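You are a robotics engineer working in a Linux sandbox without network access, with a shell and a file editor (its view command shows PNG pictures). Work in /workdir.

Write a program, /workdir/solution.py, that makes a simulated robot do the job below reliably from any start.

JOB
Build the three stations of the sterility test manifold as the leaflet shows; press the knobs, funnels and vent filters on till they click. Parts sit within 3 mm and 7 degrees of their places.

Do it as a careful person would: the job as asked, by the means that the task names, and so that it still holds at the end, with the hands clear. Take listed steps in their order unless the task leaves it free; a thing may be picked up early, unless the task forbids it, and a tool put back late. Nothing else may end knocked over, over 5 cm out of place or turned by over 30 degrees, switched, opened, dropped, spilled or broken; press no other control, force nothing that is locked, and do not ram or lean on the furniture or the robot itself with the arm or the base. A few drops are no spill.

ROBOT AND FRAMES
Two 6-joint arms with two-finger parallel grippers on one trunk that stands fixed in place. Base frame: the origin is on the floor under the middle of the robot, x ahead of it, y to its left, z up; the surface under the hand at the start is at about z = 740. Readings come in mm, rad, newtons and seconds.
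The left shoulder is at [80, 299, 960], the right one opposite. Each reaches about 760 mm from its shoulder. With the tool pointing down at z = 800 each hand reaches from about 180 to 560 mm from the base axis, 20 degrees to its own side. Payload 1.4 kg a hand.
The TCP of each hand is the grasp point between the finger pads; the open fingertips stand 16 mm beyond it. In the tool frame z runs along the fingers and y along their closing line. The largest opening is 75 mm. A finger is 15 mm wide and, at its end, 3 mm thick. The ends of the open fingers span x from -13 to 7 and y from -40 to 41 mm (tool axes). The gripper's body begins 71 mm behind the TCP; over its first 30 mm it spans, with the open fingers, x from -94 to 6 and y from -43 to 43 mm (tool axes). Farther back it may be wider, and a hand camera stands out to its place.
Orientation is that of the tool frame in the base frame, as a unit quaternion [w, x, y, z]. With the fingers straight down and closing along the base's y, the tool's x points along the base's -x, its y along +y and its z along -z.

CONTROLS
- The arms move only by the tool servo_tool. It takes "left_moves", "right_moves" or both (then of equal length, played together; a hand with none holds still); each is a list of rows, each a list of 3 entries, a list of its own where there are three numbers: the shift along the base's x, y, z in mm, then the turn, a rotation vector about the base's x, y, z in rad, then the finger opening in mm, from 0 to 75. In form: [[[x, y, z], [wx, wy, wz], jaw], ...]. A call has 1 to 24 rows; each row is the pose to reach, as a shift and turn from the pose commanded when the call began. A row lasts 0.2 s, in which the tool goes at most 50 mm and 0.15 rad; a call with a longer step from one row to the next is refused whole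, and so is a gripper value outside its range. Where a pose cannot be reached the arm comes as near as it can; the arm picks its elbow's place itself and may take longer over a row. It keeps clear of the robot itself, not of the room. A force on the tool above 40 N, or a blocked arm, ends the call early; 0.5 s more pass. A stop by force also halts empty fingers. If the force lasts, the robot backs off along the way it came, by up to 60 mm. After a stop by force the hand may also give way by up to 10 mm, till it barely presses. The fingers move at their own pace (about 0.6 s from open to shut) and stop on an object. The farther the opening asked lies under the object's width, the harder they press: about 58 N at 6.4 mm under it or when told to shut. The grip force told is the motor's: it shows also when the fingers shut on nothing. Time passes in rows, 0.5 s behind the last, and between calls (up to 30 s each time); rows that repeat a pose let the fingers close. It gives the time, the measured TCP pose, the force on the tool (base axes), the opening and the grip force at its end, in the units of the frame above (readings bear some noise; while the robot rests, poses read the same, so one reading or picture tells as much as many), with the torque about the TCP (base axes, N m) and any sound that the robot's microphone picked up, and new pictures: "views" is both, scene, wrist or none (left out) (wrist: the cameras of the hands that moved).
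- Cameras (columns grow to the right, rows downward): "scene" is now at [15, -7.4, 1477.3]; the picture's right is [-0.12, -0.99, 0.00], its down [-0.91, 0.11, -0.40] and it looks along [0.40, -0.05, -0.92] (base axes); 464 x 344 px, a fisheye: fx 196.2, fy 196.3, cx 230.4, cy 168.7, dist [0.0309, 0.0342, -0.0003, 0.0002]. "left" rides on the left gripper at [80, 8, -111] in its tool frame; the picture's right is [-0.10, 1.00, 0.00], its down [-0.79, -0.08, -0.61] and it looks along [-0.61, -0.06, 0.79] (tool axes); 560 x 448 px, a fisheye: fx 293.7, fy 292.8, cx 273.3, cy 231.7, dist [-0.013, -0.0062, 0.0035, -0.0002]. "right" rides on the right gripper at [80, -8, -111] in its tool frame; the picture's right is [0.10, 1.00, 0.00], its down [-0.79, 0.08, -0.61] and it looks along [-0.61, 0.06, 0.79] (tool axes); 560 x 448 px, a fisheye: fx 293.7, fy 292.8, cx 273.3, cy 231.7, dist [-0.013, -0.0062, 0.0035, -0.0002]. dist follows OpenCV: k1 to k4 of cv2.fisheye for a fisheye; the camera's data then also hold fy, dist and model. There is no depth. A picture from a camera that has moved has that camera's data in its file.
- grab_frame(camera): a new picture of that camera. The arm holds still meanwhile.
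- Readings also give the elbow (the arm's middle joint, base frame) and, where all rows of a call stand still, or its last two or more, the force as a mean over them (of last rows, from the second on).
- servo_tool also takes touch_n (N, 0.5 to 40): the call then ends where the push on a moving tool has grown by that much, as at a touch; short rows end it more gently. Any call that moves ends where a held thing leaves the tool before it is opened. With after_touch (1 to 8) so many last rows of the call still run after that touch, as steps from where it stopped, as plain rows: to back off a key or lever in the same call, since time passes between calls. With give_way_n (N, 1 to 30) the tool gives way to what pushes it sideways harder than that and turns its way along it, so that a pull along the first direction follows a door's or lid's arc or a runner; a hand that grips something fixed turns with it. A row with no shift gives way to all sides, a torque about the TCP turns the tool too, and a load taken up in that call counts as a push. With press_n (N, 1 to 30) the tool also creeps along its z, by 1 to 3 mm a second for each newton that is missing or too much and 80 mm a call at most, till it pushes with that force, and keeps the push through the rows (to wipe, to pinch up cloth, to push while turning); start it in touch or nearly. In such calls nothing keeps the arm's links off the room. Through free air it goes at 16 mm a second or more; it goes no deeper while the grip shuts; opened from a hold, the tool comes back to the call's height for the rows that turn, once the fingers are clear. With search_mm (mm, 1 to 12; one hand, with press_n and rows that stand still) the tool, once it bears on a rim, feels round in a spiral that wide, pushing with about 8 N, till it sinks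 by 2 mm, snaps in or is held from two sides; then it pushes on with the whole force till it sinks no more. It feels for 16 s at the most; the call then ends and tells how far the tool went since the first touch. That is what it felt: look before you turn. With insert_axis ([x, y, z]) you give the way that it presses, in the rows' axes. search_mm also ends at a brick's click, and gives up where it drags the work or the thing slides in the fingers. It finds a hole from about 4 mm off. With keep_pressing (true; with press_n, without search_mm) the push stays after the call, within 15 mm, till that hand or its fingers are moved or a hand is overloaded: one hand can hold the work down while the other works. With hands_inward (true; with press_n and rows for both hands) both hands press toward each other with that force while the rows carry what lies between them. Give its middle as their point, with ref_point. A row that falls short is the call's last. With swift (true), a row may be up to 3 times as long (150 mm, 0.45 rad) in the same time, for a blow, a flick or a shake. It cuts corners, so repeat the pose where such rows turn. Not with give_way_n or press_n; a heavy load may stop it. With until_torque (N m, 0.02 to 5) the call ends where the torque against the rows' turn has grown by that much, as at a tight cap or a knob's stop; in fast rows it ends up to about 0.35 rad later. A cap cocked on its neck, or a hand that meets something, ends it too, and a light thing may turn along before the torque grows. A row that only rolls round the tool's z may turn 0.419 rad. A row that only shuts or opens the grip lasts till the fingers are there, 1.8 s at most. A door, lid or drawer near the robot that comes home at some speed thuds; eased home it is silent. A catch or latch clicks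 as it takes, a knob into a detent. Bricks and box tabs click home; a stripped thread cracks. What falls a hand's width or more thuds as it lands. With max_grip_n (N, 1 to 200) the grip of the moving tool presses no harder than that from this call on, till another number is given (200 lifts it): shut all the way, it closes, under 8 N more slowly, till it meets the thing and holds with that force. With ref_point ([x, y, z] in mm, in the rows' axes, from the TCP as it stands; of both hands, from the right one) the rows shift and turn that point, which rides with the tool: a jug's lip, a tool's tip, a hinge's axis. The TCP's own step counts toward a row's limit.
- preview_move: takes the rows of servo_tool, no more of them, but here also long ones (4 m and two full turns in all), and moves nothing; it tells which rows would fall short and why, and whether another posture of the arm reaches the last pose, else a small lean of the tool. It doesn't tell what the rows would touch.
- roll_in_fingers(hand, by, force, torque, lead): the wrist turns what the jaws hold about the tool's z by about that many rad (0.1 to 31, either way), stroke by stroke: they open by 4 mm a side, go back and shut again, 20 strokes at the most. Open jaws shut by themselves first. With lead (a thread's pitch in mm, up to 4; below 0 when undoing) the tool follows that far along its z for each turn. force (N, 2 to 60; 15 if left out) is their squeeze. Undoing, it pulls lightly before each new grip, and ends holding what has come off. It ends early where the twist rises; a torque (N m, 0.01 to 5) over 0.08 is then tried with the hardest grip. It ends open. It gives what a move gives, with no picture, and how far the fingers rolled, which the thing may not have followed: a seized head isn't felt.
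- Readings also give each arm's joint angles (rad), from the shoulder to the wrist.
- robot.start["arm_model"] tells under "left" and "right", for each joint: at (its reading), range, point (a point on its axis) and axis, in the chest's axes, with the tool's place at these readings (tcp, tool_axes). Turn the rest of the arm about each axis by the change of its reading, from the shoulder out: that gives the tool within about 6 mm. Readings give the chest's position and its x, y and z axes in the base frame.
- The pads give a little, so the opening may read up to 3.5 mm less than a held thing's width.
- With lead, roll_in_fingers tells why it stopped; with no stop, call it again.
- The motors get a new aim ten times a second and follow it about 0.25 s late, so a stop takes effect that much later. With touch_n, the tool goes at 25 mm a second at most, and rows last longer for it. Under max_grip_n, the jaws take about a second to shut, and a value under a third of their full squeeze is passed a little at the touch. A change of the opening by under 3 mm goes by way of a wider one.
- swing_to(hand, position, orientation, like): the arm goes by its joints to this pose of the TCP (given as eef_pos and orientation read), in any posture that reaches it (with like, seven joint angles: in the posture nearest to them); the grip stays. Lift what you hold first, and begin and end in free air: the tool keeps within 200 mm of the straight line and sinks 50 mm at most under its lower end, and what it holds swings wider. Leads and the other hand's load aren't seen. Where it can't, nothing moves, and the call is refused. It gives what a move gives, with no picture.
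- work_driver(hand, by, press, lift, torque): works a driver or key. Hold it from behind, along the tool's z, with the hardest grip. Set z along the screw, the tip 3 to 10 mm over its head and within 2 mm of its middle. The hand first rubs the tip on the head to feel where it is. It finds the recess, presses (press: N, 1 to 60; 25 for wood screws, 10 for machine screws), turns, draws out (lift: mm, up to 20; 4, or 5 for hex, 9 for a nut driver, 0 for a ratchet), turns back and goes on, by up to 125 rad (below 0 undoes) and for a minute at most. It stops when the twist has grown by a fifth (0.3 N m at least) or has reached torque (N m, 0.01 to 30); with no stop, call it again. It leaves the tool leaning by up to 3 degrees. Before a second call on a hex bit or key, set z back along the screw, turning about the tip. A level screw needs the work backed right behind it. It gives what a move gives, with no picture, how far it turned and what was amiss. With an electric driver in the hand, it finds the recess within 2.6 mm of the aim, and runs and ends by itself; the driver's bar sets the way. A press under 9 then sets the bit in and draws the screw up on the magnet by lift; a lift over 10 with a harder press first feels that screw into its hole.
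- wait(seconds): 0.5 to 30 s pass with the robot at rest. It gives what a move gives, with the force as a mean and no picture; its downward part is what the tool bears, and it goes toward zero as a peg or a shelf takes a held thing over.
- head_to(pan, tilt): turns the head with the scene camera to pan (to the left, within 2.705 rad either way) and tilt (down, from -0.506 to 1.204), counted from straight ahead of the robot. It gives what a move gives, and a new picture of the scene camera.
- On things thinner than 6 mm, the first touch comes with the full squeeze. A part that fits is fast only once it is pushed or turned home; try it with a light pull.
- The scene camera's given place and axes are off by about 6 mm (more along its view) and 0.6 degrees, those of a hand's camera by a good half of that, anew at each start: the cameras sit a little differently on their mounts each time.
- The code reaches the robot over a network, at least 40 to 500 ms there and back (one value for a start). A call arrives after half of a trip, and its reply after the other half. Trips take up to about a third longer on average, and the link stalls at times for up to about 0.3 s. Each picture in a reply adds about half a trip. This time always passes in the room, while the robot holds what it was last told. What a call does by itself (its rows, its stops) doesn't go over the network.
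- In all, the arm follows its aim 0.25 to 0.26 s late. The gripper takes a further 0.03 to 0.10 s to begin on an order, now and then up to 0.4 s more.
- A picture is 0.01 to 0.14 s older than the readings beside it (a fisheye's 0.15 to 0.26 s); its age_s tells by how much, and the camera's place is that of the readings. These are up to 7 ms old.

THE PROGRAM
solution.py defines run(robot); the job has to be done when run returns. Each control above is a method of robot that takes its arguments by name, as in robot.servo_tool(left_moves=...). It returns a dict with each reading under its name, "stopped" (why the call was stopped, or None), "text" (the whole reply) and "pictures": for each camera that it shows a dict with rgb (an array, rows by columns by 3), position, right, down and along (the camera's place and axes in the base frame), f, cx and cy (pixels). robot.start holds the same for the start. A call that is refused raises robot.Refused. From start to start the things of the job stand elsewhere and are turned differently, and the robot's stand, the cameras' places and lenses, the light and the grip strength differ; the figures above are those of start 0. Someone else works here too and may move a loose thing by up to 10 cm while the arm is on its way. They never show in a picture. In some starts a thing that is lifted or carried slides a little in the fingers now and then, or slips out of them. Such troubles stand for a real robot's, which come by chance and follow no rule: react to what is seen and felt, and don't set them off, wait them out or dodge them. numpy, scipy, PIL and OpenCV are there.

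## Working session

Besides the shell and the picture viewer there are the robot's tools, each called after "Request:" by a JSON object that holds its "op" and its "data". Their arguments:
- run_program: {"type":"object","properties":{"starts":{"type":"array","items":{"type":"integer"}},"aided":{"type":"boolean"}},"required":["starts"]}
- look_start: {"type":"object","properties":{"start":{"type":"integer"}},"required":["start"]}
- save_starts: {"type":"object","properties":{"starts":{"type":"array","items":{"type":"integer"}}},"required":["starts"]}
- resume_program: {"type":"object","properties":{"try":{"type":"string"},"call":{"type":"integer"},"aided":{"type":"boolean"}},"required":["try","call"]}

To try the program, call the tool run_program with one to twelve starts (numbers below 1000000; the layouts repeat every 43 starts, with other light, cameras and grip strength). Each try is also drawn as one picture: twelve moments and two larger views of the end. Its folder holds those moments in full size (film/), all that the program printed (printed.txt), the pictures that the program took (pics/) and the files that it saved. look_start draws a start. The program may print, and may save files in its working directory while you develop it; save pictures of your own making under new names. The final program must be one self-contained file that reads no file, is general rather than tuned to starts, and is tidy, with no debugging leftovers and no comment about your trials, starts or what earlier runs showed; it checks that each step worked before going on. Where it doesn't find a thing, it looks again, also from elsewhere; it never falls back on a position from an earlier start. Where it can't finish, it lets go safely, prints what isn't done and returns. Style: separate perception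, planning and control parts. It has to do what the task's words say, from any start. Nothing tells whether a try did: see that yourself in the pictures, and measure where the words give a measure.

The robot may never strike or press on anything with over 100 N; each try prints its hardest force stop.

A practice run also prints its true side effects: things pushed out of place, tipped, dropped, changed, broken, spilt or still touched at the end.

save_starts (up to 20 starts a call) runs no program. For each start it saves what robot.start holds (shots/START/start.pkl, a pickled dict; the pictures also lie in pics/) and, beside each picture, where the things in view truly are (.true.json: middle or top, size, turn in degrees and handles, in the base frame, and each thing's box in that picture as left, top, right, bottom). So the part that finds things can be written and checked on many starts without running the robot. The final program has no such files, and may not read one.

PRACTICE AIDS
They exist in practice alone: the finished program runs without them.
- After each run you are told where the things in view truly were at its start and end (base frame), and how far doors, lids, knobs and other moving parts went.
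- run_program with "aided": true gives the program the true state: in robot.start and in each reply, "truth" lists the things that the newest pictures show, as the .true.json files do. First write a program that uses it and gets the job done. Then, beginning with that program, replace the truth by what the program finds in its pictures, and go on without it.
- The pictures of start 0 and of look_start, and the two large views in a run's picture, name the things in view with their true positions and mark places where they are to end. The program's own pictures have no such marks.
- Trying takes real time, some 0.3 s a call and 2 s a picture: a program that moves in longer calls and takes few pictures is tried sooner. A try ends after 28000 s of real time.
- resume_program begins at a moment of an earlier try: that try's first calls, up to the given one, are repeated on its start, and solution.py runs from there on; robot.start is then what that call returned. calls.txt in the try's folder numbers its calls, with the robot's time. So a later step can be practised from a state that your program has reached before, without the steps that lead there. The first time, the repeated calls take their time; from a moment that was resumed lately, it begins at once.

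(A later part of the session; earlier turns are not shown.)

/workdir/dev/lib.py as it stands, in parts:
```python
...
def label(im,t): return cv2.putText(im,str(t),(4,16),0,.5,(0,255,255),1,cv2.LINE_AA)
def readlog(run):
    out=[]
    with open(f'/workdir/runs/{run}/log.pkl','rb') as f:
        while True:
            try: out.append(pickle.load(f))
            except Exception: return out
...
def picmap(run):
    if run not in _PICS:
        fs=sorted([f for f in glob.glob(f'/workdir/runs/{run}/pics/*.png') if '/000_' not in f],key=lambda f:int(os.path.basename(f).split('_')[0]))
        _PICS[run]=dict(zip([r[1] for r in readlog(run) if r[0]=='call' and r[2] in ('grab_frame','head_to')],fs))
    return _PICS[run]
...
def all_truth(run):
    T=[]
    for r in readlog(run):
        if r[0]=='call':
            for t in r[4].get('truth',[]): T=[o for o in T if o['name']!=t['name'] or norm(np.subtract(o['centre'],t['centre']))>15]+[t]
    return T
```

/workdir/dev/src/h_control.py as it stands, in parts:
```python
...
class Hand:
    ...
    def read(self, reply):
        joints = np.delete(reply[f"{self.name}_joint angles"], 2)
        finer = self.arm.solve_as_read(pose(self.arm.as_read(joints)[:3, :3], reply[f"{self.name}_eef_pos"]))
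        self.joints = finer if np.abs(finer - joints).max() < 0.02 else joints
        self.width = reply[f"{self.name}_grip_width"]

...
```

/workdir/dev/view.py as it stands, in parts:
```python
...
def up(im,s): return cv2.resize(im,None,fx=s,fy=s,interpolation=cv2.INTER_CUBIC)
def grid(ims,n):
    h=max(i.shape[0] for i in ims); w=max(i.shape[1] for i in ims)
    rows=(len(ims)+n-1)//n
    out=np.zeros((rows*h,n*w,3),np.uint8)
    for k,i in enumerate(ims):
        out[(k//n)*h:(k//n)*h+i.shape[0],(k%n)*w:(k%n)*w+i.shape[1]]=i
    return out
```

View /workdir/start0/pics/000_scene.png

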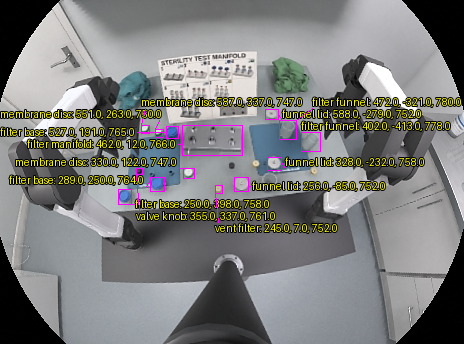

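```bash
cd /workdir; ls runs; ls runs/010_start16 runs/010_start16/pics; cat runs/009_start0/dbg.txt; cat dev/view.py; cd dev; python3 lay.py | cut -c1-330
```

```text
002_start0
004_start0
005_start0
006_start16
006_start2
006_start4
006_start7
007_start0
007_start2
008_start0
008_start43
009_start0
010_start1
010_start12
010_start15
010_start16
010_start17
010_start18
010_start20
010_start23
010_start27
010_start4
010_start6
010_start8
runs/010_start16:
calls.txt
dbg.txt
film
film.png
log.pkl
pics
printed.txt
solution.py

runs/010_start16/pics:
000_left.json
000_left.png
000_right.json
000_right.png
000_scene.json
000_scene.png
004_scene.json
004_scene.png
006_left.json
006_left.png
009_left.json
009_left.png
011_left.json
011_left.png
014_left.json
014_left.png
018_left.json
018_left.png
021_left.json
021_left.png
025_right.json
025_right.png
027_right.json
027_right.png
030_right.json
030_right.png
032_right.json
032_right.png
036_right.json
036_right.png
039_right.json
039_right.png
[5 10s] fingers left 0.74 [-1.09  0.48  4.05  0.16 -0.08 -0.07]
[7 13s] register pic 7 score 0.56 n 866 surprise 1.3 [ 2.26  7.58  3.31  0.94  2.24 -0.19]
[9 17s] register pic 9 score 0.60 n 1019 surprise 2.7 [ 1.55 -0.27 -2.53  0.37  0.11  0.  ]
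[11 22s] register pic 11 score 0.62 n 919 surprise 1.8 [ 1.73 -1.51 -0.02  0.02 -0.   -0.18]
[15 33s] fingers right 0.76 [ 0.39  2.39 -3.52 -0.3  -0.04  0.1 ]
[17 36s] register pic 17 score 0.59 n 932 surprise 1.6 [-9.37 -2.57  0.82 -0.37  0.05 -1.86]
[19 40s] register pic 19 score 0.60 n 1006 surprise 1.3 [-0.34  1.2   0.34  0.03  0.25  0.1 ]
[21 45s] register pic 21 score 0.62 n 928 surprise 2.4 [ 1.08  0.77  0.21 -0.26  0.21  0.3 ]
[21 45s] loose 16
[21 45s] ===== valve knob 0.8814012146481458 ('right', array([334. , -56. , 739.5]), array([0.73, 0.56, 1.98, 0.33, 1.59, 0.07]), 'lean', 15)
[23 48s] part pic 23 score 0.66 n 174 tilt 0.6 [330.   -57.01 740.02] [-4.   -1.01  0.52 -0.45  0.46  0.  ]
[26 52s] part pic 26 score 0.64 n 172 tilt 0.7 [329.88 -57.02 740.24] [-0.3  -0.2   0.2  -0.21  0.62 -0.  ]
[26 52s]    settle [ 0.7   0.2  -0.03]
[27 53s] closed 22.4 24.3
[29 55s] held pic 29 score 0.65 n 119 in tool [-0.06  0.05  0.25 -0.07  0.81  0.02] sd [0.83 0.67 0.74 0.72 0.82 0.7 ]
[31 58s] register pic 31 score 0.61 n 1002 surprise 1.7 [-0.18  0.26  0.23  0.07  0.28 -0.08]
[31 58s] held pic 31 score 0.63 n 120 in tool [-0.06  0.02  0.17  0.01  0.07 -0.  ] sd [0.71 0.42 0.52 0.61 0.82 0.7 ]
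[33 61s]    settle [ 1.3  -0.05  0.49]
[34 62s]    settle [0.91 0.55 1.58]
[35 64s]    settle [-0.69 -0.55  0.19]
[36 65s]    settle [-0.69 -0.55  0.19]
[38 66s] register pic 38 score 0.62 n 978 surprise 1.3 [-0.05 -0.01 -0.15 -0.05  0.22 -0.03]
[38 66s] held pic 38 score 0.63 n 119 in tool [-0.11 -0.06  0.09  0.12 -0.11 -0.03] sd [0.71 0.43 0.53 0.63 0.82 0.7 ]
[38 66s]   hover off [-0.14 -0.31  2.21] tilt 0.2
[39 68s]   entered to 10.4 of 15.0 force [ 0.29 -0.01 -1.52] off [-0.83  0.02]
[40 70s]   slid to 1.1 force [ 0.29  0.07 -1.8 ]
[41 71s]   pressed 6 to -0.3 force [-0.02 -0.18 -5.54] ['right_ft_force: [-0.7, -0.6, 4.5]']
[42 72s]    EXTRA {'heard': 'snap'}
[42 72s]   pressed 12 to -1.8 force [ -0.15   0.1  -11.53] ['right_ft_force: [-6.1, -2.3, 10.9]']
[43 74s]   pressed 18 to -2.8 force [ -0.03   0.02 -17.72] ['right_ft_force: [-4.0, -1.7, 16.7]']
[44 75s]   pressed 24 to -4.1 force [  0.04  -0.15 -23.69] ['right_ft_force: [-1.6, -0.2, 21.9]']
[45 77s]   pressed 30 to -10.3 force [ -0.45  -0.22 -28.18] ['right_ft_force: [0.3, 0.1, 28.0]']
[48 80s] register pic 48 score 0.64 n 930 surprise 2.3 [ 0.29 -1.11 -0.69  0.02  0.02 -0.15]
[48 80s] held pic 48 score 0.67 n 110 in tool [ 0.17 -0.01  0.03 -0.    0.86  0.  ] sd [0.72 0.45 0.53 0.66 0.83 0.7 ]
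[48 80s]   seated off [ 0.15 -0.14  0.34] tilt 0.8
[51 84s] register pic 51 score 0.61 n 1107 surprise 2.7 [ 0.07 -1.01 -0.88  0.15 -0.14 -0.14]
[51 84s]   CHECK pic 51 score 0.63 [-0.06 -0.16  0.15 -0.15  0.46  0.  ]
[51 84s] ===== filter base 0.3479723744723836 ('left', array([527. , 191. , 746.5]), array([0.24, 0.88, 1.36, 0.61, 1.59, 0.04]), 'lean', 15)
[54 94s] part pic 54 score 0.64 n 253 tilt 1.9 [525.19 189.87 743.45] [-1.81 -1.13 -3.05 -0.02  1.85  0.  ]
[57 97s] part pic 57 score 0.59 n 249 tilt 2.0 [525.1  190.94 743.65] [-1.51  1.24  0.95  0.34  1.65 -0.  ]
[57 97s]    settle [-0.06  0.59 -0.29]
[58 99s] closed 53.3 55.0
[60 101s] held pic 60 score 0.58 n 236 in tool [ 1.02 -0.41 -0.43  0.17  1.38 -0.04] sd [0.51 0.27 0.32 0.39 0.39 0.7 ]
[62 103s] register pic 62 score 0.58 n 931 surprise 1.9 [-0.02  1.45  1.    0.06  0.24  0.12]
[62 103s] held pic 62 score 0.58 n 236 in tool [ 0.05 -0.15 -0.04  0.32  0.   -0.09] sd [0.45 0.31 0.29 0.38 0.37 0.7 ]
[64 107s]    settle [ 0.8  -0.27  1.05]
[65 108s]    settle [ 1.3  -0.38  1.13]
[66 109s]    settle [-0.91 -0.05 -0.64]
[67 110s]    settle [-0.42  0.82  0.03]
[69 111s] register pic 69 score 0.57 n 799 surprise 0.5 [-0.01 -0.01  0.24 -0.05  0.14 -0.04]
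[69 111s] held pic 69 score 0.59 n 237 in tool [ 0.07 -0.11 -0.07  0.18  0.04 -0.05] sd [0.44 0.32 0.28 0.38 0.37 0.7 ]
[69 111s]   hover off [-1.1  -0.86  3.18] tilt 0.7
[69 111s]    settle [0.71 0.72 0.81]
[70 112s]    settle [ 0.53 -0.36  0.7 ]
[71 113s]    settle [ 0.62 -0.36  0.61]
[72 114s]    settle [-0.39  0.25 -1.27]
[74 116s] register pic 74 score 0.57 n 815 surprise 1.4 [ 0.05 -0.92  0.26  0.06  0.15 -0.08]
[74 116s] held pic 74 score 0.59 n 237 in tool [ 0.   -0.01  0.01  0.02  0.02 -0.01] sd [0.44 0.31 0.28 0.38 0.37 0.7 ]
[74 116s]   hover off [ 0.12 -1.34  4.85] tilt 0.7
[74 116s]    settle [-0.48  1.14 -0.86]
[75 117s]    settle [0.45 0.14 1.61]
[76 118s]    settle [ 0.85 -0.46  1.47]
[77 119s]    settle [-0.16 -0.14 -0.82]
[78 119s] register pic 78 score 0.56 n 803 surprise 1.4 [-0.42 -0.81 -0.41  0.02  0.07 -0.08]
[78 119s] held pic 78 score 0.59 n 237 in tool [ 0.04 -0.05 -0.05  0.06  0.03 -0.02] sd [0.45 0.31 0.29 0.38 0.37 0.7 ]
[78 119s]   hover off [-0.92 -0.3   4.3 ] tilt 1.0
[78 119s]    settle [ 0.36  0.17 -0.32]
[79 119s] register pic 79 score 0.56 n 826 surprise 0.5 [-0.23 -0.69  0.16  0.03 -0.03 -0.01]
[79 119s] held pic 79 score 0.58 n 237 in tool [-0.02  0.02  0.02 -0.02 -0.02  0.01] sd [0.44 0.31 0.28 0.38 0.37 0.7 ]
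[79 119s]   hover off [-0.7  -0.35  4.83] tilt 0.9
[80 123s]   entered to 15.2 of 20.0 force [-0.05 -0.02 -1.32] off [ 0.58 -0.83]
[81 124s]   slid to 0.8 force [ 0.3  -0.18 -1.89]
[82 126s]   pressed 6 to -2.1 force [-0.28  0.19 -4.73] ['left_ft_force: [2.0, -1.1, 3.1]']
[85 128s] register pic 85 score 0.56 n 749 surprise 0.3 [ 0.38  0.48  0.05  0.01  0.   -0.01]
[85 128s] held pic 85 score 0.57 n 237 in tool [-0.07  0.05  0.03 -0.04 -0.05  0.01] sd [0.45 0.32 0.28 0.38 0.37 0.7 ]
[85 128s]   seated off [ 1.71 -1.07  0.54] tilt 0.7
[88 132s] register pic 88 score 0.59 n 1171 surprise 2.9 [-0.51  0.07  0.69  0.12 -0.11  0.27]
[88 132s]   CHECK pic 88 score 0.64 [ 0.49 -0.39 -0.72 -0.28  0.2  -0.  ]
[88 132s] ===== membrane disc 2.111571176708197 ('left', array([551., 263., 743.]), array([0.09, 0.96, 1.28, 0.6 , 1.6 , 0.09]), 'lean', 15)
[90 135s] part pic 90 score 0.68 n 193 tilt 10.4 [546.88 266.17 740.75] [-4.12  3.17 -2.25  0.53 10.38  0.  ]
[93 138s] part pic 93 score 0.69 n 192 tilt 10.9 [546.54 265.38 741.95] [-0.34 -0.79  1.2   0.14  0.49 -0.02]
[93 138s]    settle [ 1.92 -0.31  0.31]
[94 140s]    settle [ 0.23 -0.32  2.93]
[95 141s]    settle [ 0.92 -0.31  1.66]
[96 142s]    settle [-2.81  0.19 -3.23]
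[98 144s] closed 37.7 39.4
[100 146s] held pic 100 score 0.71 n 168 in tool [-2.44 -0.33 -0.5   0.07 -1.58 -0.03] sd [0.67 0.17 0.58 0.46 0.49 0.69]
[102 149s] register pic 102 score 0.57 n 1109 surprise 1.2 [ 0.02  0.78  0.06  0.07 -0.07  0.07]
[102 149s] held pic 102 score 0.70 n 168 in tool [ 0.11  0.    0.01  0.03  0.22 -0.01] sd [0.54 0.31 0.38 0.45 0.46 0.7 ]
[102 149s] support score 0.59 n 212 [ 0.34 -0.18 -0.25 -0.07 -0.02  0.  ]
[104 152s]    settle [0.58 0.18 1.27]
[105 153s]    settle [ 0.48 -0.12  1.45]
[106 154s]    settle [ 0.48 -0.01  0.04]
[107 154s] register pic 107 score 0.57 n 976 surprise 1.0 [ 0.07  0.43 -0.49 -0.05 -0.17 -0.05]
[107 154s] held pic 107 score 0.71 n 168 in tool [ 0.23 -0.03 -0.27  0.08  0.1  -0.03] sd [0.54 0.31 0.37 0.45 0.45 0.7 ]
[107 154s] support score 0.57 n 170 [ 0.76 -0.29 -0.    0.48 -0.23 -0.  ]
[107 154s]   hover off [-1.01  0.18  3.66] tilt 0.7
[107 154s]    settle [ 0.87 -0.32  0.32]
[108 156s]    settle [ 0.26 -0.32 -0.37]
[109 156s] register pic 109 score 0.56 n 984 surprise 0.3 [ 0.04 -0.24 -0.14 -0.01 -0.1  -0.  ]
[109 156s] held pic 109 score 0.71 n 168 in tool [ 0.07 -0.   -0.1   0.03  0.06 -0.01] sd [0.54 0.31 0.37 0.45 0.45 0.7 ]
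[109 156s] support score 0.54 n 175 [ 0.67 -0.36 -0.12  0.04 -0.31  0.  ]
[109 156s]   hover off [-0.23 -0.44  4.72] tilt 0.6
[110 159s]   entered to 5.7 of 4.0 force [ 1.31 -0.71 -4.54] off [ 0.55 -0.57]
[111 163s]   wiggled to 5.5 force [-0.62  0.37 -3.22] off [ 3.48 -2.37]
[113 164s] register pic 113 score 0.57 n 999 surprise 2.5 [-0.21  0.64 -0.16 -0.05 -0.14 -0.29]
[113 164s] held pic 113 score 0.71 n 168 in tool [ 0.09  0.01 -0.13  0.01  0.04 -0.  ] sd [0.55 0.31 0.36 0.45 0.45 0.7 ]
[113 164s] support score 0.56 n 178 [ 0.43 -0.39  0.01 -0.13 -0.26  0.  ]
[113 164s]   on rim, off [ 3.86 -2.1   2.42]
[115 166s] register pic 115 score 0.57 n 1025 surprise 1.0 [-0.54  0.19 -0.22  0.1   0.06 -0.1 ]
[115 166s] held pic 115 score 0.70 n 168 in tool [ 0.03  0.02 -0.02 -0.02  0.01  0.01] sd [0.56 0.31 0.37 0.45 0.45 0.7 ]
[115 166s] support score 0.57 n 194 [ 0.38 -0.32 -0.04 -0.15 -0.23  0.  ]
[115 166s]    settle [-4.09  1.71 -5.92]
[116 168s]    settle [-1.07  0.39 -3.43]
[117 169s]    settle [-0.26  0.08 -1.02]
[118 169s] register pic 118 score 0.56 n 1001 surprise 0.7 [-0.15  0.36 -0.54 -0.03 -0.1  -0.1 ]
[118 169s] held pic 118 score 0.71 n 168 in tool [ 0.05  0.02 -0.06  0.    0.04 -0.  ] sd [0.55 0.31 0.36 0.45 0.45 0.7 ]
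[118 169s] support score 0.56 n 176 [ 0.66 -0.44 -0.05  0.21 -0.29  0.  ]
[118 169s]   hover off [0.46 0.29 5.11] tilt 1.1
[119 172s]   entered to 5.5 of 4.0 force [ 1.53 -0.72 -4.64] off [0.51 0.08]
[120 177s]   wiggled to 5.0 force [-0.39  0.15 -3.44] off [ 2.22 -0.09]
[122 178s] register pic 122 score 0.57 n 1004 surprise 1.0 [-0.34 -0.79 -0.4   0.01 -0.07 -0.05]
[122 178s] held pic 122 score 0.71 n 168 in tool [-0.03 -0.01  0.03  0.02 -0.   -0.01] sd [0.56 0.31 0.35 0.45 0.45 0.7 ]
[122 178s] support score 0.57 n 175 [ 0.51 -0.28  0.01  0.21 -0.18 -0.  ]
[122 178s]   on rim, off [3.45 0.05 2.16]
[124 180s] register pic 124 score 0.58 n 1034 surprise 0.6 [-0.46 -0.45 -0.02  0.09  0.03  0.01]
[124 180s] held pic 124 score 0.70 n 168 in tool [-0.07 -0.03  0.1   0.01 -0.02 -0.  ] sd [0.57 0.31 0.36 0.45 0.46 0.7 ]
[124 180s] support score 0.59 n 198 [ 0.31 -0.26 -0.18 -0.15 -0.21  0.  ]
[124 180s]    settle [-3.81  0.67 -7.08]
[125 182s]    settle [-0.7  -0.64 -4.78]
[126 183s]    settle [-1.52  0.35 -3.79]
[127 184s]    settle [0.9  0.01 0.28]
[129 185s] register pic 129 score 0.58 n 1028 surprise 0.8 [ 0.71  0.51 -0.1  -0.06  0.    0.04]
[129 185s] held pic 129 score 0.71 n 168 in tool [ 0.07  0.03 -0.09 -0.03  0.03  0.01] sd [0.56 0.31 0.35 0.45 0.45 0.7 ]
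[129 185s] support score 0.58 n 171 [ 0.62 -0.35 -0.24  0.12 -0.35  0.  ]
[129 185s]   hover off [0.61 1.24 4.13] tilt 2.1
[129 185s]    settle [-0.14 -1.52  0.1 ]
[130 186s]    settle [ 0.34 -0.45  0.01]
[131 186s] register pic 131 score 0.58 n 1028 surprise 2.6 [ 0.76  1.18  0.02 -0.1   0.05  0.11]
[131 186s] held pic 131 score 0.71 n 168 in tool [ 0.01 -0.01 -0.01  0.    0.   -0.  ] sd [0.56 0.31 0.35 0.45 0.45 0.7 ]
[131 186s] support score 0.57 n 172 [ 0.56 -0.33 -0.12  0.24 -0.32  0.  ]
[131 186s]   hover off [0.51 1.14 4.18] tilt 2.1
[131 186s]    settle [-0.03 -1.46  0.06]
[132 188s]    settle [-0.97  1.42 -1.9 ]
[133 189s]    settle [-0.56  0.13  0.13]
[134 189s] register pic 134 score 0.58 n 1001 surprise 0.2 [-0.03 -0.01  0.41  0.05  0.06 -0.  ]
[134 189s] held pic 134 score 0.71 n 168 in tool [-0.01 -0.    0.02 -0.01  0.02  0.  ] sd [0.56 0.31 0.34 0.45 0.45 0.7 ]
[134 189s] support score 0.55 n 176 [ 0.46 -0.3  -0.15 -0.01 -0.37  0.  ]
[134 189s]   hover off [ 0.59 -1.47  4.39] tilt 2.3
[134 189s]    settle [-0.05  1.19 -0.13]
[135 191s]    settle [0.37 0.11 0.65]
[136 191s] register pic 136 score 0.58 n 996 surprise 1.3 [-0.28 -0.52  0.2   0.12  0.01 -0.13]
[136 191s] held pic 136 score 0.71 n 168 in tool [ 0.03  0.01 -0.04 -0.   -0.    0.  ] sd [0.56 0.31 0.34 0.45 0.45 0.7 ]
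[136 191s] support score 0.57 n 171 [ 0.48 -0.33 -0.16 -0.09 -0.32  0.  ]
[136 191s]   hover off [-0.36 -0.99  3.49] tilt 2.2
[137 193s]   entered to 5.8 of 4.0 force [ 1.53 -0.54 -4.55] off [ 0.34 -2.04]
[138 198s]   wiggled to 4.8 force [-0.29  0.88 -3.07] off [ 0.   -6.25]
[140 199s] register pic 140 score 0.55 n 992 surprise 1.0 [ 0.25  0.53 -0.38 -0.07  0.01  0.11]
[140 199s] held pic 140 score 0.70 n 168 in tool [-0.11 -0.04  0.14 -0.04 -0.01  0.02] sd [0.57 0.32 0.33 0.45 0.45 0.7 ]
[140 199s] support score 0.51 n 170 [ 0.65 -0.92  0.36  0.58 -0.14  0.  ]
[140 199s]   on rim, off [ 1.13 -4.71  1.12]
[142 201s] register pic 142 score 0.58 n 1026 surprise 0.2 [ 0.05  0.16  0.1   0.04 -0.04 -0.03]
[142 201s] held pic 142 score 0.71 n 168 in tool [-0.06  0.04  0.07 -0.04 -0.06  0.02] sd [0.57 0.32 0.33 0.45 0.45 0.7 ]
[142 201s] support score 0.55 n 191 [ 0.41 -0.42 -0.15 -0.09 -0.19  0.  ]
[142 201s]    settle [-0.13  5.07 -5.83]
[143 203s]    settle [-1.02  3.9  -4.19]
[144 204s]    settle [ 0.37 -1.84 -0.78]
[145 205s]    settle [-0.16 -0.56 -0.51]
[147 206s] register pic 147 score 0.56 n 1043 surprise 0.7 [ 0.32  0.07 -0.08 -0.14  0.03 -0.05]
[147 206s] held pic 147 score 0.70 n 168 in tool [ 0.04 -0.02 -0.04 -0.01  0.04  0.01] sd [0.57 0.32 0.33 0.45 0.45 0.7 ]
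[147 206s] support score 0.54 n 179 [ 0.61 -0.58 -0.19  0.18 -0.32  0.  ]
[147 206s]   hover off [ 1.13 -0.68  5.17] tilt 4.4
[147 206s]    settle [-0.25 -0.08 -0.66]
[148 206s] register pic 148 score 0.56 n 1043 surprise 0.4 [ 0.2   0.1  -0.06 -0.11  0.04 -0.03]
[148 206s] held pic 148 score 0.70 n 168 in tool [ 0.03 -0.01 -0.03 -0.    0.03  0.  ] sd [0.57 0.32 0.33 0.45 0.45 0.7 ]
[148 206s] support score 0.54 n 179 [ 0.63 -0.57 -0.17  0.23 -0.31  0.  ]
[148 206s]   hover off [ 1.08 -0.65  5.15] tilt 4.4
[148 206s]    settle [-0.21 -0.12 -0.64]
[149 206s] register pic 149 score 0.56 n 1043 surprise 0.3 [ 0.18  0.08 -0.07 -0.09  0.04 -0.02]
[149 206s] held pic 149 score 0.70 n 168 in tool [-0.01 -0.    0.02  0.01  0.02 -0.  ] sd [0.57 0.32 0.33 0.45 0.45 0.7 ]
[149 206s] support score 0.54 n 179 [ 0.63 -0.58 -0.18  0.22 -0.31  0.  ]
[149 206s]   hover off [ 1.13 -0.7   5.1 ] tilt 4.4
[149 206s]    settle [-0.26 -0.08 -0.6 ]
[150 206s] register pic 150 score 0.56 n 1043 surprise 0.2 [ 0.13  0.09 -0.05 -0.07  0.04 -0.01]
[150 206s] held pic 150 score 0.70 n 168 in tool [ 0.01  0.01 -0.03 -0.01 -0.01  0.  ] sd [0.57 0.32 0.33 0.45 0.45 0.7 ]
[150 206s] support score 0.53 n 179 [ 0.66 -0.56 -0.16  0.3  -0.3  -0.  ]
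[150 206s]   hover off [ 1.08 -0.64  5.09] tilt 4.5
[151 211s]   entered to 6.0 of 4.0 force [ 1.83 -0.81 -4.92] off [ 1.91 -1.33]
[152 216s]   wiggled to 5.7 force [-0.14  0.13 -3.75] off [ 2.46 -1.25]
< truncated lines 257-262 >
...0.06  0.01] sd [0.58 0.32 0.32 0.46 0.45 0.7 ]
[156 219s] support score 0.57 n 196 [ 0.83 -0.36 -0.18  0.66  0.18 -0.  ]
[157 221s]   slid to 5.6 force [ 1.7  -0.66 -4.34]
[158 223s]   pressed 6 to 4.6 force [ 0.08  0.43 -5.67] ['left_ft_force: [-3.3, 3.0, 5.6]']
[161 225s] register pic 161 score 0.58 n 1019 surprise 0.5 [-0.3  -0.12 -0.53 -0.   -0.09  0.06]
[161 225s] held pic 161 score 0.69 n 168 in tool [ 0.03 -0.01 -0.03 -0.02  0.04  0.01] sd [0.58 0.32 0.31 0.46 0.45 0.7 ]
[161 225s] support score 0.52 n 177 [ 0.81 -0.46 -0.13 -0.06 -0.19  0.  ]
[161 225s]   seated off [ 3.17 -1.54  6.57] tilt 5.9
[164 229s] register pic 164 score 0.58 n 1119 surprise 0.4 [-0.51 -0.21  0.18  0.08 -0.    0.03]
[164 229s]   CHECK pic 164 score 0.70 [-0.67  0.34 -0.64 -0.18  0.33 -0.  ]
[164 229s] ===== filter funnel 0.3934204464271973 ('left', array([ 240., -187.,  740.]), array([ 1.22,  0.91,  1.24,  0.57,  1.48, -0.22]), 'lean', 23)
[166 233s] part pic 166 score 0.56 n 329 tilt 0.7 [ 233.14 -191.3   744.19] [-6.86 -4.3   4.19 -0.64  0.24  0.  ]
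[169 236s] part pic 169 score 0.55 n 327 tilt 0.9 [ 234.65 -190.25  745.46] [ 1.44  0.93  1.57 -0.55  0.08  0.  ]
[169 236s]    settle [0.48 1.26 0.82]
[170 238s]    settle [ 1.08 -0.67  3.65]
[171 239s]    settle [ 0.8  -2.38  3.5 ]
[172 240s]    settle [-0.93  2.4  -4.69]
[174 242s] closed 53.8 55.0
[176 244s] held pic 176 score 0.55 n 282 in tool [-0.22 -0.43  0.64  0.11  1.04 -0.03] sd [0.16 0.27 0.22 0.2  0.18 0.7 ]
[178 250s] register pic 178 score 0.58 n 1033 surprise 2.5 [-0.55 -1.5   0.14 -0.05  0.07 -0.04]
[178 250s] held pic 178 score 0.50 n 281 in tool [ 0.07  0.03  0.12 -0.02  0.06  0.01] sd [0.26 0.19 0.21 0.19 0.2  0.7 ]
[178 250s] support score 0.57 n 171 [ 0.29 -0.18 -0.09 -0.14 -0.19 -0.  ]
[180 252s]    settle [0.48 0.09 0.37]
[181 252s] register pic 181 score 0.56 n 971 surprise 0.4 [-0.12  0.09  0.17 -0.07  0.03  0.09]
[181 252s] held pic 181 score 0.50 n 280 in tool [-0.15 -0.21  0.09  0.13 -0.08 -0.06] sd [0.25 0.2  0.21 0.19 0.2  0.7 ]
[181 252s] support score 0.63 n 93 [ 0.47 -0.2   0.19  0.12  0.23 -0.  ]
[181 252s]   hover off [-0.47  1.01  3.45] tilt 0.5
[181 252s]    settle [ 0.89 -1.33  0.62]
[182 254s]    settle [ 0.3  -0.75  1.67]
[183 255s]    settle [ 0.49 -0.45  1.28]
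[184 256s]    settle [-0.52  0.27 -1.39]
[186 257s] register pic 186 score 0.57 n 1002 surprise 1.8 [-0.02  0.72  0.24 -0.02 -0.04  0.19]
[186 257s] held pic 186 score 0.50 n 286 in tool [ 0.01  0.07 -0.07 -0.08 -0.05  0.03] sd [0.25 0.2  0.21 0.19 0.2  0.7 ]
[186 257s] support score 0.61 n 116 [ 0.39 -0.16  0.18  0.15  0.2   0.  ]
[186 257s]   hover off [1.59 0.12 5.6 ] tilt 0.5
[186 257s]    settle [-1.11 -0.36 -1.54]
[187 259s]    settle [ 0.61 -0.39  1.42]
[188 260s]    settle [ 1.01 -0.    1.42]
[189 261s]    settle [-0.    0.12 -0.68]
[190 261s] register pic 190 score 0.58 n 985 surprise 0.7 [ 0.21  0.68  0.11  0.02 -0.04  0.05]
[190 261s] held pic 190 score 0.51 n 280 in tool [-0.02 -0.08  0.05  0.08  0.03 -0.03] sd [0.25 0.2  0.21 0.19 0.2  0.7 ]
[190 261s] support score 0.64 n 98 [ 0.42 -0.17  0.16  0.11  0.2   0.  ]
[190 261s]   hover off [ 0.39 -0.22  4.62] tilt 0.3
[191 264s]   entered to 2.7 of 8.5 force [ 0.22 -0.15 -1.19] off [-0.49  0.37]
[192 265s]   slid to -0.1 force [ 0.38 -0.1  -1.47]
[193 266s]    EXTRA {'heard': 'snap'}
[193 266s]   pressed 6 to -1.8 force [-0.3   0.09 -5.28] ['left_ft_force: [2.9, -1.4, 5.1]']
[194 268s]   pressed 12 to -3.1 force [ -0.14   0.05 -11.65] ['left_ft_force: [5.1, -2.2, 11.1]']
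[195 269s]   pressed 18 to -5.0 force [ -0.17   0.04 -17.55] ['left_ft_force: [-2.2, 0.5, 16.8]']
[196 271s]   pressed 24 to -7.6 force [ -0.21   0.27 -23.24] ['left_ft_force: [-1.1, -0.1, 22.4]']
[197 272s]   pressed 30 to -13.4 force [ -0.75   0.53 -27.85] ['left_ft_force: [-0.1, -0.5, 26.2]']
[200 276s] register pic 200 score 0.58 n 879 surprise 1.2 [ 0.07 -0.29  0.49  0.01  0.05 -0.18]
[200 276s] held pic 200 score 0.52 n 283 in tool [ 0.11  0.07 -0.1  -0.06  0.1   0.03] sd [0.24 0.19 0.21 0.19 0.19 0.7 ]
[200 276s] support score 0.72 n 34 [ 0.   -0.03  0.01  0.    0.01  0.  ]
[200 276s]   seated off [-0.47  0.16  0.18] tilt 0.3
[203 279s] register pic 203 score 0.57 n 1287 surprise 1.7 [ 0.65 -0.17 -0.1  -0.03  0.12 -0.22]
[203 279s]   CHECK pic 203 score 0.52 [-0.3  -0.07  0.18 -0.11  0.17  0.  ]
[203 279s] ===== funnel lid 1.9861729260798502 ('left', array([256. , -85. , 739.5]), array([ 1.12,  0.76,  1.66,  0.42,  1.55, -0.13]), 'lean', 15)
[205 284s] part pic 205 score 0.61 n 259 tilt 1.5 [250.24 -87.28 742.88] [-5.76 -2.28  3.38 -0.95  1.13  0.  ]
[208 287s] part pic 208 score 0.57 n 269 tilt 0.9 [250.58 -87.88 742.35] [ 0.13 -1.   -0.76 -0.7   0.19  0.  ]
[208 287s]    settle [-0.6  -1.41 -1.94]
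[209 288s]    settle [ 0.3  -2.35  2.21]
[210 290s]    settle [-1.53  2.17  0.11]
[211 290s]    settle [ 0.48 -0.76  1.9 ]
[213 293s] closed 53.1 54.6
[215 295s] held pic 215 score 0.57 n 239 in tool [-0.85 -0.1  -1.46  0.2  -0.25 -0.05] sd [0.19 0.52 0.4  0.46 0.43 0.7 ]
[217 299s] register pic 217 score 0.58 n 1228 surprise 2.9 [ 0.74 -0.57 -0.09 -0.21  0.09 -0.18]
[217 299s] held pic 217 score 0.54 n 240 in tool [ 0.12 -0.12 -0.05  0.32  0.22 -0.08] sd [0.44 0.28 0.37 0.43 0.42 0.7 ]
[217 299s] support score 0.59 n 268 [-0.14 -0.11  0.11 -0.14  0.1  -0.  ]
[219 302s]    settle [ 0.16 -0.32  1.53]
[220 304s]    settle [0.65 0.08 1.31]
[221 305s]    settle [ 0.65 -0.2  -0.11]
[222 306s]    settle [-0.76  0.21 -0.76]
[224 307s] register pic 224 score 0.60 n 1162 surprise 2.8 [ 0.83  0.96 -0.23 -0.21  0.02  0.11]
[224 307s] held pic 224 score 0.60 n 240 in tool [-0.05 -0.01  0.06  0.09  0.   -0.02] sd [0.4  0.27 0.36 0.41 0.41 0.7 ]
[224 307s] support score 0.58 n 236 [-0.29 -0.11  0.19 -0.14  0.21  0.  ]
[224 307s]   hover off [0.38 0.51 3.38] tilt 0.3
[225 309s]   entered to 4.3 of 7.5 force [ 0.26 -0.12 -2.04] off [0.2 0.3]
[226 310s]   slid to 4.0 force [ 0.55 -0.24 -2.95]
[227 312s]   pressed 6 to 2.9 force [-0.21 -0.24 -5.58] ['left_ft_force: [-7.8, 3.0, 3.0]']
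[230 314s] register pic 230 score 0.59 n 1154 surprise 1.1 [ 0.08  0.21 -0.42 -0.01 -0.05  0.18]
[230 314s] held pic 230 score 0.61 n 240 in tool [-0.09 -0.01  0.09 -0.   -0.05  0.  ] sd [0.4  0.27 0.35 0.41 0.4  0.7 ]
[230 314s] support score 0.57 n 228 [-0.17 -0.05  0.14 -0.12  0.15 -0.  ]
[230 314s]   seated off [ 0.87 -0.4   6.44] tilt 0.1
[233 318s] register pic 233 score 0.60 n 1168 surprise 1.1 [ 0.62  0.48 -0.46 -0.03  0.05  0.09]
[233 318s]   CHECK pic 233 score 0.68 [-0.41  0.77  1.05 -0.56 -0.1   0.  ]
[233 318s] ===== vent filter 1.689590752781002 ('left', array([245.,   7., 740.]), array([ 1.03,  0.51,  2.11,  0.22,  1.53, -0.21]), 'lean', 15)
[235 322s] part pic 235 score 0.73 n 215 tilt 2.4 [241.02   2.24 739.57] [-3.98 -4.76 -0.43 -2.36  0.    0.  ]
[238 325s] part pic 238 score 0.68 n 213 tilt 1.2 [241.43   3.31 740.34] [ 0.5  -0.02  0.23 -1.05  0.14 -0.  ]
[238 325s]    settle [ 1.28 -0.09 -1.31]
[239 326s]    settle [ 0.5  -0.59  1.36]
[240 328s] closed 26.5 28.0
[242 329s] held pic 242 score 0.58 n 172 in tool [-1.03 -0.2  -0.03  0.77 -1.15 -0.19] sd [0.33 1.   0.71 0.85 0.63 0.7 ]
[244 334s] register pic 244 score 0.62 n 1168 surprise 2.2 [-0.01 -0.63  0.04 -0.07  0.13 -0.18]
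[244 334s] held pic 244 score 0.60 n 173 in tool [-0.09 -0.17  0.05  0.67 -0.16 -0.16] sd [0.64 0.38 0.51 0.61 0.73 0.7 ]
[244 334s] support score 0.63 n 236 [-0.1   0.65  0.53 -0.28 -0.19 -0.  ]
[246 337s]    settle [ 1.56 -0.2   0.51]
[247 338s]    settle [0.66 0.3  1.41]
[248 339s]    settle [-1.15  0.83 -0.17]
[249 340s]    settle [-1.25  0.34  0.11]
[251 341s] register pic 251 score 0.59 n 1155 surprise 0.6 [-0.26 -0.84 -0.34  0.02 -0.01  0.06]
[251 341s] held pic 251 score 0.62 n 172 in tool [ 0.16 -0.16 -0.1   0.55  0.08 -0.13] sd [0.63 0.37 0.52 0.61 0.72 0.7 ]
[251 341s] support score 0.63 n 153 [-0.22  0.55  0.5  -0.2  -0.05 -0.  ]
[251 341s]   hover off [-2.02  1.16 -0.45] tilt 0.9
[251 341s]    settle [ 1.73 -1.2   4.4 ]
[252 343s]    settle [-0.31 -0.16 -0.91]
[253 343s] register pic 253 score 0.59 n 1153 surprise 0.4 [-0.12 -0.12 -0.03 -0.08  0.06 -0.02]
[253 343s] held pic 253 score 0.62 n 173 in tool [ 0.06 -0.17 -0.02  0.5   0.1  -0.12] sd [0.63 0.37 0.51 0.6  0.72 0.7 ]
[253 343s] support score 0.63 n 184 [-0.19  0.59  0.58 -0.28 -0.05  0.  ]
[253 343s]   hover off [-0.13  0.05  5.02] tilt 1.0
[254 346s]   entered to 3.5 of 8.5 force [ 0.17 -0.06 -1.51] off [ 0.26 -0.49]
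[255 347s]   slid to 1.2 force [ 0.21 -0.11 -1.67]
[256 348s]    EXTRA {'heard': 'snap'}
[256 348s]   pressed 6 to -1.2 force [-0.2   0.09 -5.19] ['left_ft_force: [-3.0, 1.3, 3.0]']
[257 350s]   pressed 12 to -2.3 force [  0.03   0.04 -11.84] ['left_ft_force: [-2.5, 1.1, 11.4]']
[258 351s]   pressed 18 to -3.7 force [ -0.03   0.17 -17.67] ['left_ft_force: [-0.8, 1.2, 17.3]']
[259 352s]   pressed 24 to -5.1 force [ -0.15   0.02 -23.49] ['left_ft_force: [-2.7, 2.2, 22.0]']
[260 353s]   pressed 30 to -11.1 force [ -0.47   0.38 -28.15] ['left_ft_force: [-0.5, -0.4, 25.8]']
[263 356s] register pic 263 score 0.56 n 1136 surprise 1.1 [-0.47 -0.22 -0.6  -0.   -0.15  0.13]
[263 356s] held pic 263 score 0.66 n 171 in tool [ 0.11 -0.14 -0.14  0.36 -0.13 -0.09] sd [0.62 0.36 0.51 0.6  0.71 0.7 ]
[263 356s] support score 0.63 n 145 [ 1.2   0.89  0.79 -0.36  0.48 -0.  ]
[263 356s]   seated off [ 1.36 -0.3  -0.01] tilt 0.7
[266 360s] register pic 266 score 0.62 n 1174 surprise 3.5 [ 0.81  1.73 -0.2  -0.08 -0.03  0.09]
[266 360s]   CHECK pic 266 score 0.74 [ 1.59 -0.07  0.18 -0.74 -0.78  0.  ]
import cv2, numpy as np, sys
def up(im,s): return cv2.resize(im,None,fx=s,fy=s,interpolation=cv2.INTER_CUBIC)
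def grid(ims,n):
    h=max(i.shape[0] for i in ims); w=max(i.shape[1] for i in ims)
    rows=(len(ims)+n-1)//n
    out=np.zeros((rows*h,n*w,3),np.uint8)
    for k,i in enumerate(ims):
        out[(k//n)*h:(k//n)*h+i.shape[0],(k%n)*w:(k%n)*w+i.shape[1]]=i
    return out
0 16 [([462.0, 12.0, 766.0], 81.0, [250.0, 134.0, 52.0])] [-0.12, 1.157] [('membrane disc', 10), ('filter funnel', 10)] [324.6, 289.8, 967.9] [298.3, -399.7, 991.5]
1 16 [([507.0, -50.0, 766.0], 90.0, [250.0, 134.0, 52.0])] [0.194, 0.929] [('filter base', 45)] [295.2, 154.9, 968.3] [306.2, -132.8, 992.5]
2 16 [([510.0, 9.0, 766.0], -84.0, [250.0, 134.0, 52.0])] [0.321, 1.124] [] [276.4, 185.2, 1013.4] [287.6, -425.3, 964.8]
3 16 [([397.0, -51.0, 766.0], -81.0, [250.0, 134.0, 52.0])] [-0.276, 0.801] [('filter funnel', 10)] [288.3, 167.7, 1009.9] [278.4, -441.1, 964.8]
4 16 [([401.0, -41.0, 766.0], -94.0, [250.0, 134.0, 52.0])] [0.033, 0.796] [('valve knob', 90), ('filter funnel', 8), ('vent filter', 36)] [329.8, 218.0, 966.8] [274.5, -441.5, 963.8]
5 16 [([431.0, 42.0, 766.0], -86.0, [250.0, 134.0, 52.0])] [0.319, 1.201] [] [313.7, 234.9, 967.3] [289.2, -420.6, 964.7]
6 16 [([417.0, -56.0, 766.0], -82.0, [250.0, 134.0, 52.0])] [-0.508, 1.201] [('membrane disc', 11), ('membrane disc', 15), ('filter base', 45)] [263.4, 66.6, 968.6] [332.5, -215.2, 1016.8]
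7 16 [([459.0, -87.0, 766.0], 36.0, [250.0, 134.0, 52.0])] [-0.298, 0.628] [('funnel lid', 16), ('filter base', 3), ('membrane disc', 15), ('filter funnel', 6), ('filter funnel', 8)] [315.1, 115.2, 967.9] [264.6, -464.0, 966.9]
8 16 [([305.0, 10.0, 766.0], 18.0, [250.0, 134.0, 52.0])] [-0.293, 1.143] [('vent filter', 36)] [330.0, 220.6, 968.0] [289.2, -420.1, 966.8]
9 16 [([437.0, 11.0, 766.0], -85.0, [250.0, 134.0, 52.0])] [-0.04, 1.201] [('filter funnel', 9)] [327.7, 272.2, 967.1] [300.9, -400.3, 965.6]
10 16 [([474.0, -44.0, 766.0], -94.0, [250.0, 134.0, 52.0])] [0.251, 1.129] [('membrane disc', 17), ('filter funnel', 11)] [299.1, 143.3, 967.8] [256.7, -470.4, 964.9]
11 16 [([492.0, -4.0, 766.0], 119.0, [250.0, 134.0, 52.0])] [-0.171, 1.201] [('funnel lid', 14), ('membrane disc', 13)] [361.4, 223.1, 967.9] [279.7, -439.5, 966.6]
12 16 [([480.0, 0.0, 766.0], -90.0, [250.0, 134.0, 52.0])] [0.099, 0.829] [('funnel lid', 9), ('valve knob', 180)] [302.9, 253.8, 967.1] [302.6, -385.8, 986.8]
13 16 [([408.0, 48.0, 766.0], -106.0, [250.0, 134.0, 52.0])] [0.353, 1.201] [('membrane disc', 14), ('filter funnel', 10), ('filter funnel', 12)] [294.8, 264.1, 1028.3] [301.2, -389.4, 963.2]
14 16 [([474.0, -11.0, 766.0], 169.0, [250.0, 134.0, 52.0])] [-0.223, 0.958] [('filter funnel', 9)] [290.5, 267.4, 968.8] [306.9, -377.4, 966.0]
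15 16 [([260.0, -41.0, 766.0], -101.0, [250.0, 134.0, 52.0])] [-0.258, 1.079] [('filter base', 45)] [304.3, 135.8, 968.6] [277.3, -439.6, 967.3]
16 16 [([406.0, -50.0, 766.0], -13.0, [250.0, 134.0, 52.0])] [-0.354, 1.089] [('funnel lid', 9), ('filter base', 45), ('funnel lid', 10), ('valve knob', 90), ('vent filter', 36)] [277.1, 188.5, 1022.7] [278.0, -438.5, 965.9]
17 16 [([547.0, 57.0, 766.0], -90.0, [250.0, 134.0, 52.0])] [0.278, 1.141] [] [216.8, 505.7, 1029.3] [270.3, -44.0, 996.8]
18 16 [([493.0, -56.0, 766.0], -94.0, [250.0, 134.0, 52.0])] [-0.255, 1.201] [('filter base', 45)] [262.6, 70.4, 966.6] [227.7, -497.0, 1019.5]
19 16 [([410.0, 36.0, 766.0], -90.0, [250.0, 134.0, 52.0])] [0.147, 1.201] [('funnel lid', 9)] [307.5, 130.4, 1012.8] [306.3, -129.9, 999.3]
20 16 [([479.0, -96.0, 766.0], -85.0, [250.0, 134.0, 52.0])] [0.037, 1.073] [('filter base', 3), ('vent filter', 36)] [307.8, 131.4, 967.6] [262.4, -465.0, 965.4]
21 16 [([481.0, 55.0, 766.0], -87.0, [250.0, 134.0, 52.0])] [0.403, 1.201] [('funnel lid', 3), ('filter funnel', 13)] [275.9, 318.6, 1015.2] [311.6, -365.4, 963.9]
22 16 [([548.0, 12.0, 766.0], -88.0, [250.0, 134.0, 52.0])] [-0.11, 0.902] [('funnel lid', 9)] [320.9, 228.9, 1014.6] [295.7, -405.0, 963.3]
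23 16 [([355.0, 115.0, 766.0], 160.0, [250.0, 134.0, 52.0])] [0.162, 1.201] [('filter funnel', 9)] [325.0, 405.3, 968.8] [313.1, -358.1, 967.2]
24 16 [([371.0, 43.0, 766.0], -91.0, [250.0, 134.0, 52.0])] [0.117, 1.194] [('filter base', 4), ('membrane disc', 11), ('filter funnel', 10)] [283.4, 276.0, 1005.9] [301.5, -391.9, 988.3]
25 16 [([432.0, 81.0, 766.0], 0.0, [250.0, 134.0, 52.0])] [-0.086, 0.998] [('filter funnel', 9)] [300.7, 256.7, 968.2] [304.6, -383.1, 964.5]
26 16 [([367.0, -88.0, 766.0], -99.0, [250.0, 134.0, 52.0])] [-0.117, 1.201] [] [319.4, 94.8, 968.9] [237.7, -493.7, 967.2]
27 16 [([477.0, 54.0, 766.0], 66.0, [250.0, 134.0, 52.0])] [0.358, 1.131] [('filter base', 4), ('membrane disc', 12)] [264.9, 292.0, 1028.3] [303.0, -388.2, 962.4]
28 16 [([365.0, -56.0, 766.0], -89.0, [250.0, 134.0, 52.0])] [-0.326, 1.121] [] [317.8, 233.6, 967.8] [301.3, -394.3, 963.8]
29 16 [([430.0, 100.0, 766.0], -90.0, [250.0, 134.0, 52.0])] [0.047, 1.201] [] [278.8, 423.9, 1023.9] [316.2, -346.8, 965.2]
{('filter manifold', (250.0, 134.0, 52.0)), ('vent filter', (28.0, 28.0, 24.0)), ('filter funnel', (55.0, 54.0, 68.0)), ('valve knob', (24.0, 24.0, 31.0)), ('filter base', (55.0, 55.0, 37.0)), ('funnel lid', (55.0, 55.0, 25.0)), ('membrane disc', (39.0, 39.0, 14.0))}
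{'centre', 'box', 'foot_top_z', 'tilt', 'size', 'yaw', 'name'}
```

```bash
cd /workdir/dev; cat > d0.py <<'E'
exec(open('lib.py').read())
s=int(sys.argv[1]);run=f'010_start{s}'
L=readlog(run)
V=[r for r in L if r[0]=='view']
ims=[label(cv2.imread(picmap(run)[r[1]])[::-1,::-1].copy(),r[1]) for r in V]
cv2.imwrite('../v/a.png',grid(ims,3))
cv2.imwrite('../v/b.png',up(cv2.imread(list(picmap(run).values())[0]),3))
for t in all_truth(run): print(t['name'],t['centre'],t['tilt'],t['yaw'])
E
python3 d0.py 4
```

```text
valve knob [286.0, 9.0, 755.0] 0 -11.0
filter manifold [401.0, -41.0, 766.0] 0 -94.0
filter base [503.0, 449.0, 758.0] 0 -80.0
membrane disc [335.0, 199.0, 753.0] 0 -92.0
funnel lid [369.0, -526.0, 752.0] 0 -152.0
filter base [515.0, 274.0, 764.0] 0 -73.0
membrane disc [430.0, 399.0, 747.0] 0 -160.0
funnel lid [275.0, -111.0, 752.0] 0 -168.0
filter base [256.0, 141.0, 758.0] 0 -88.0
membrane disc [241.0, 265.0, 747.0] 0 162.0
funnel lid [530.0, -311.0, 758.0] 0 -90.0
valve knob [620.0, 204.0, 752.0] 90 86.0
filter funnel [244.0, -230.0, 774.0] 0 64.0
vent filter [388.0, -282.0, 758.0] 0 -114.0
filter funnel [263.0, -317.0, 777.0] 8 163.0
vent filter [387.0, -200.0, 751.0] 36 100.0
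valve knob [559.0, 61.0, 755.0] 0 98.0
```

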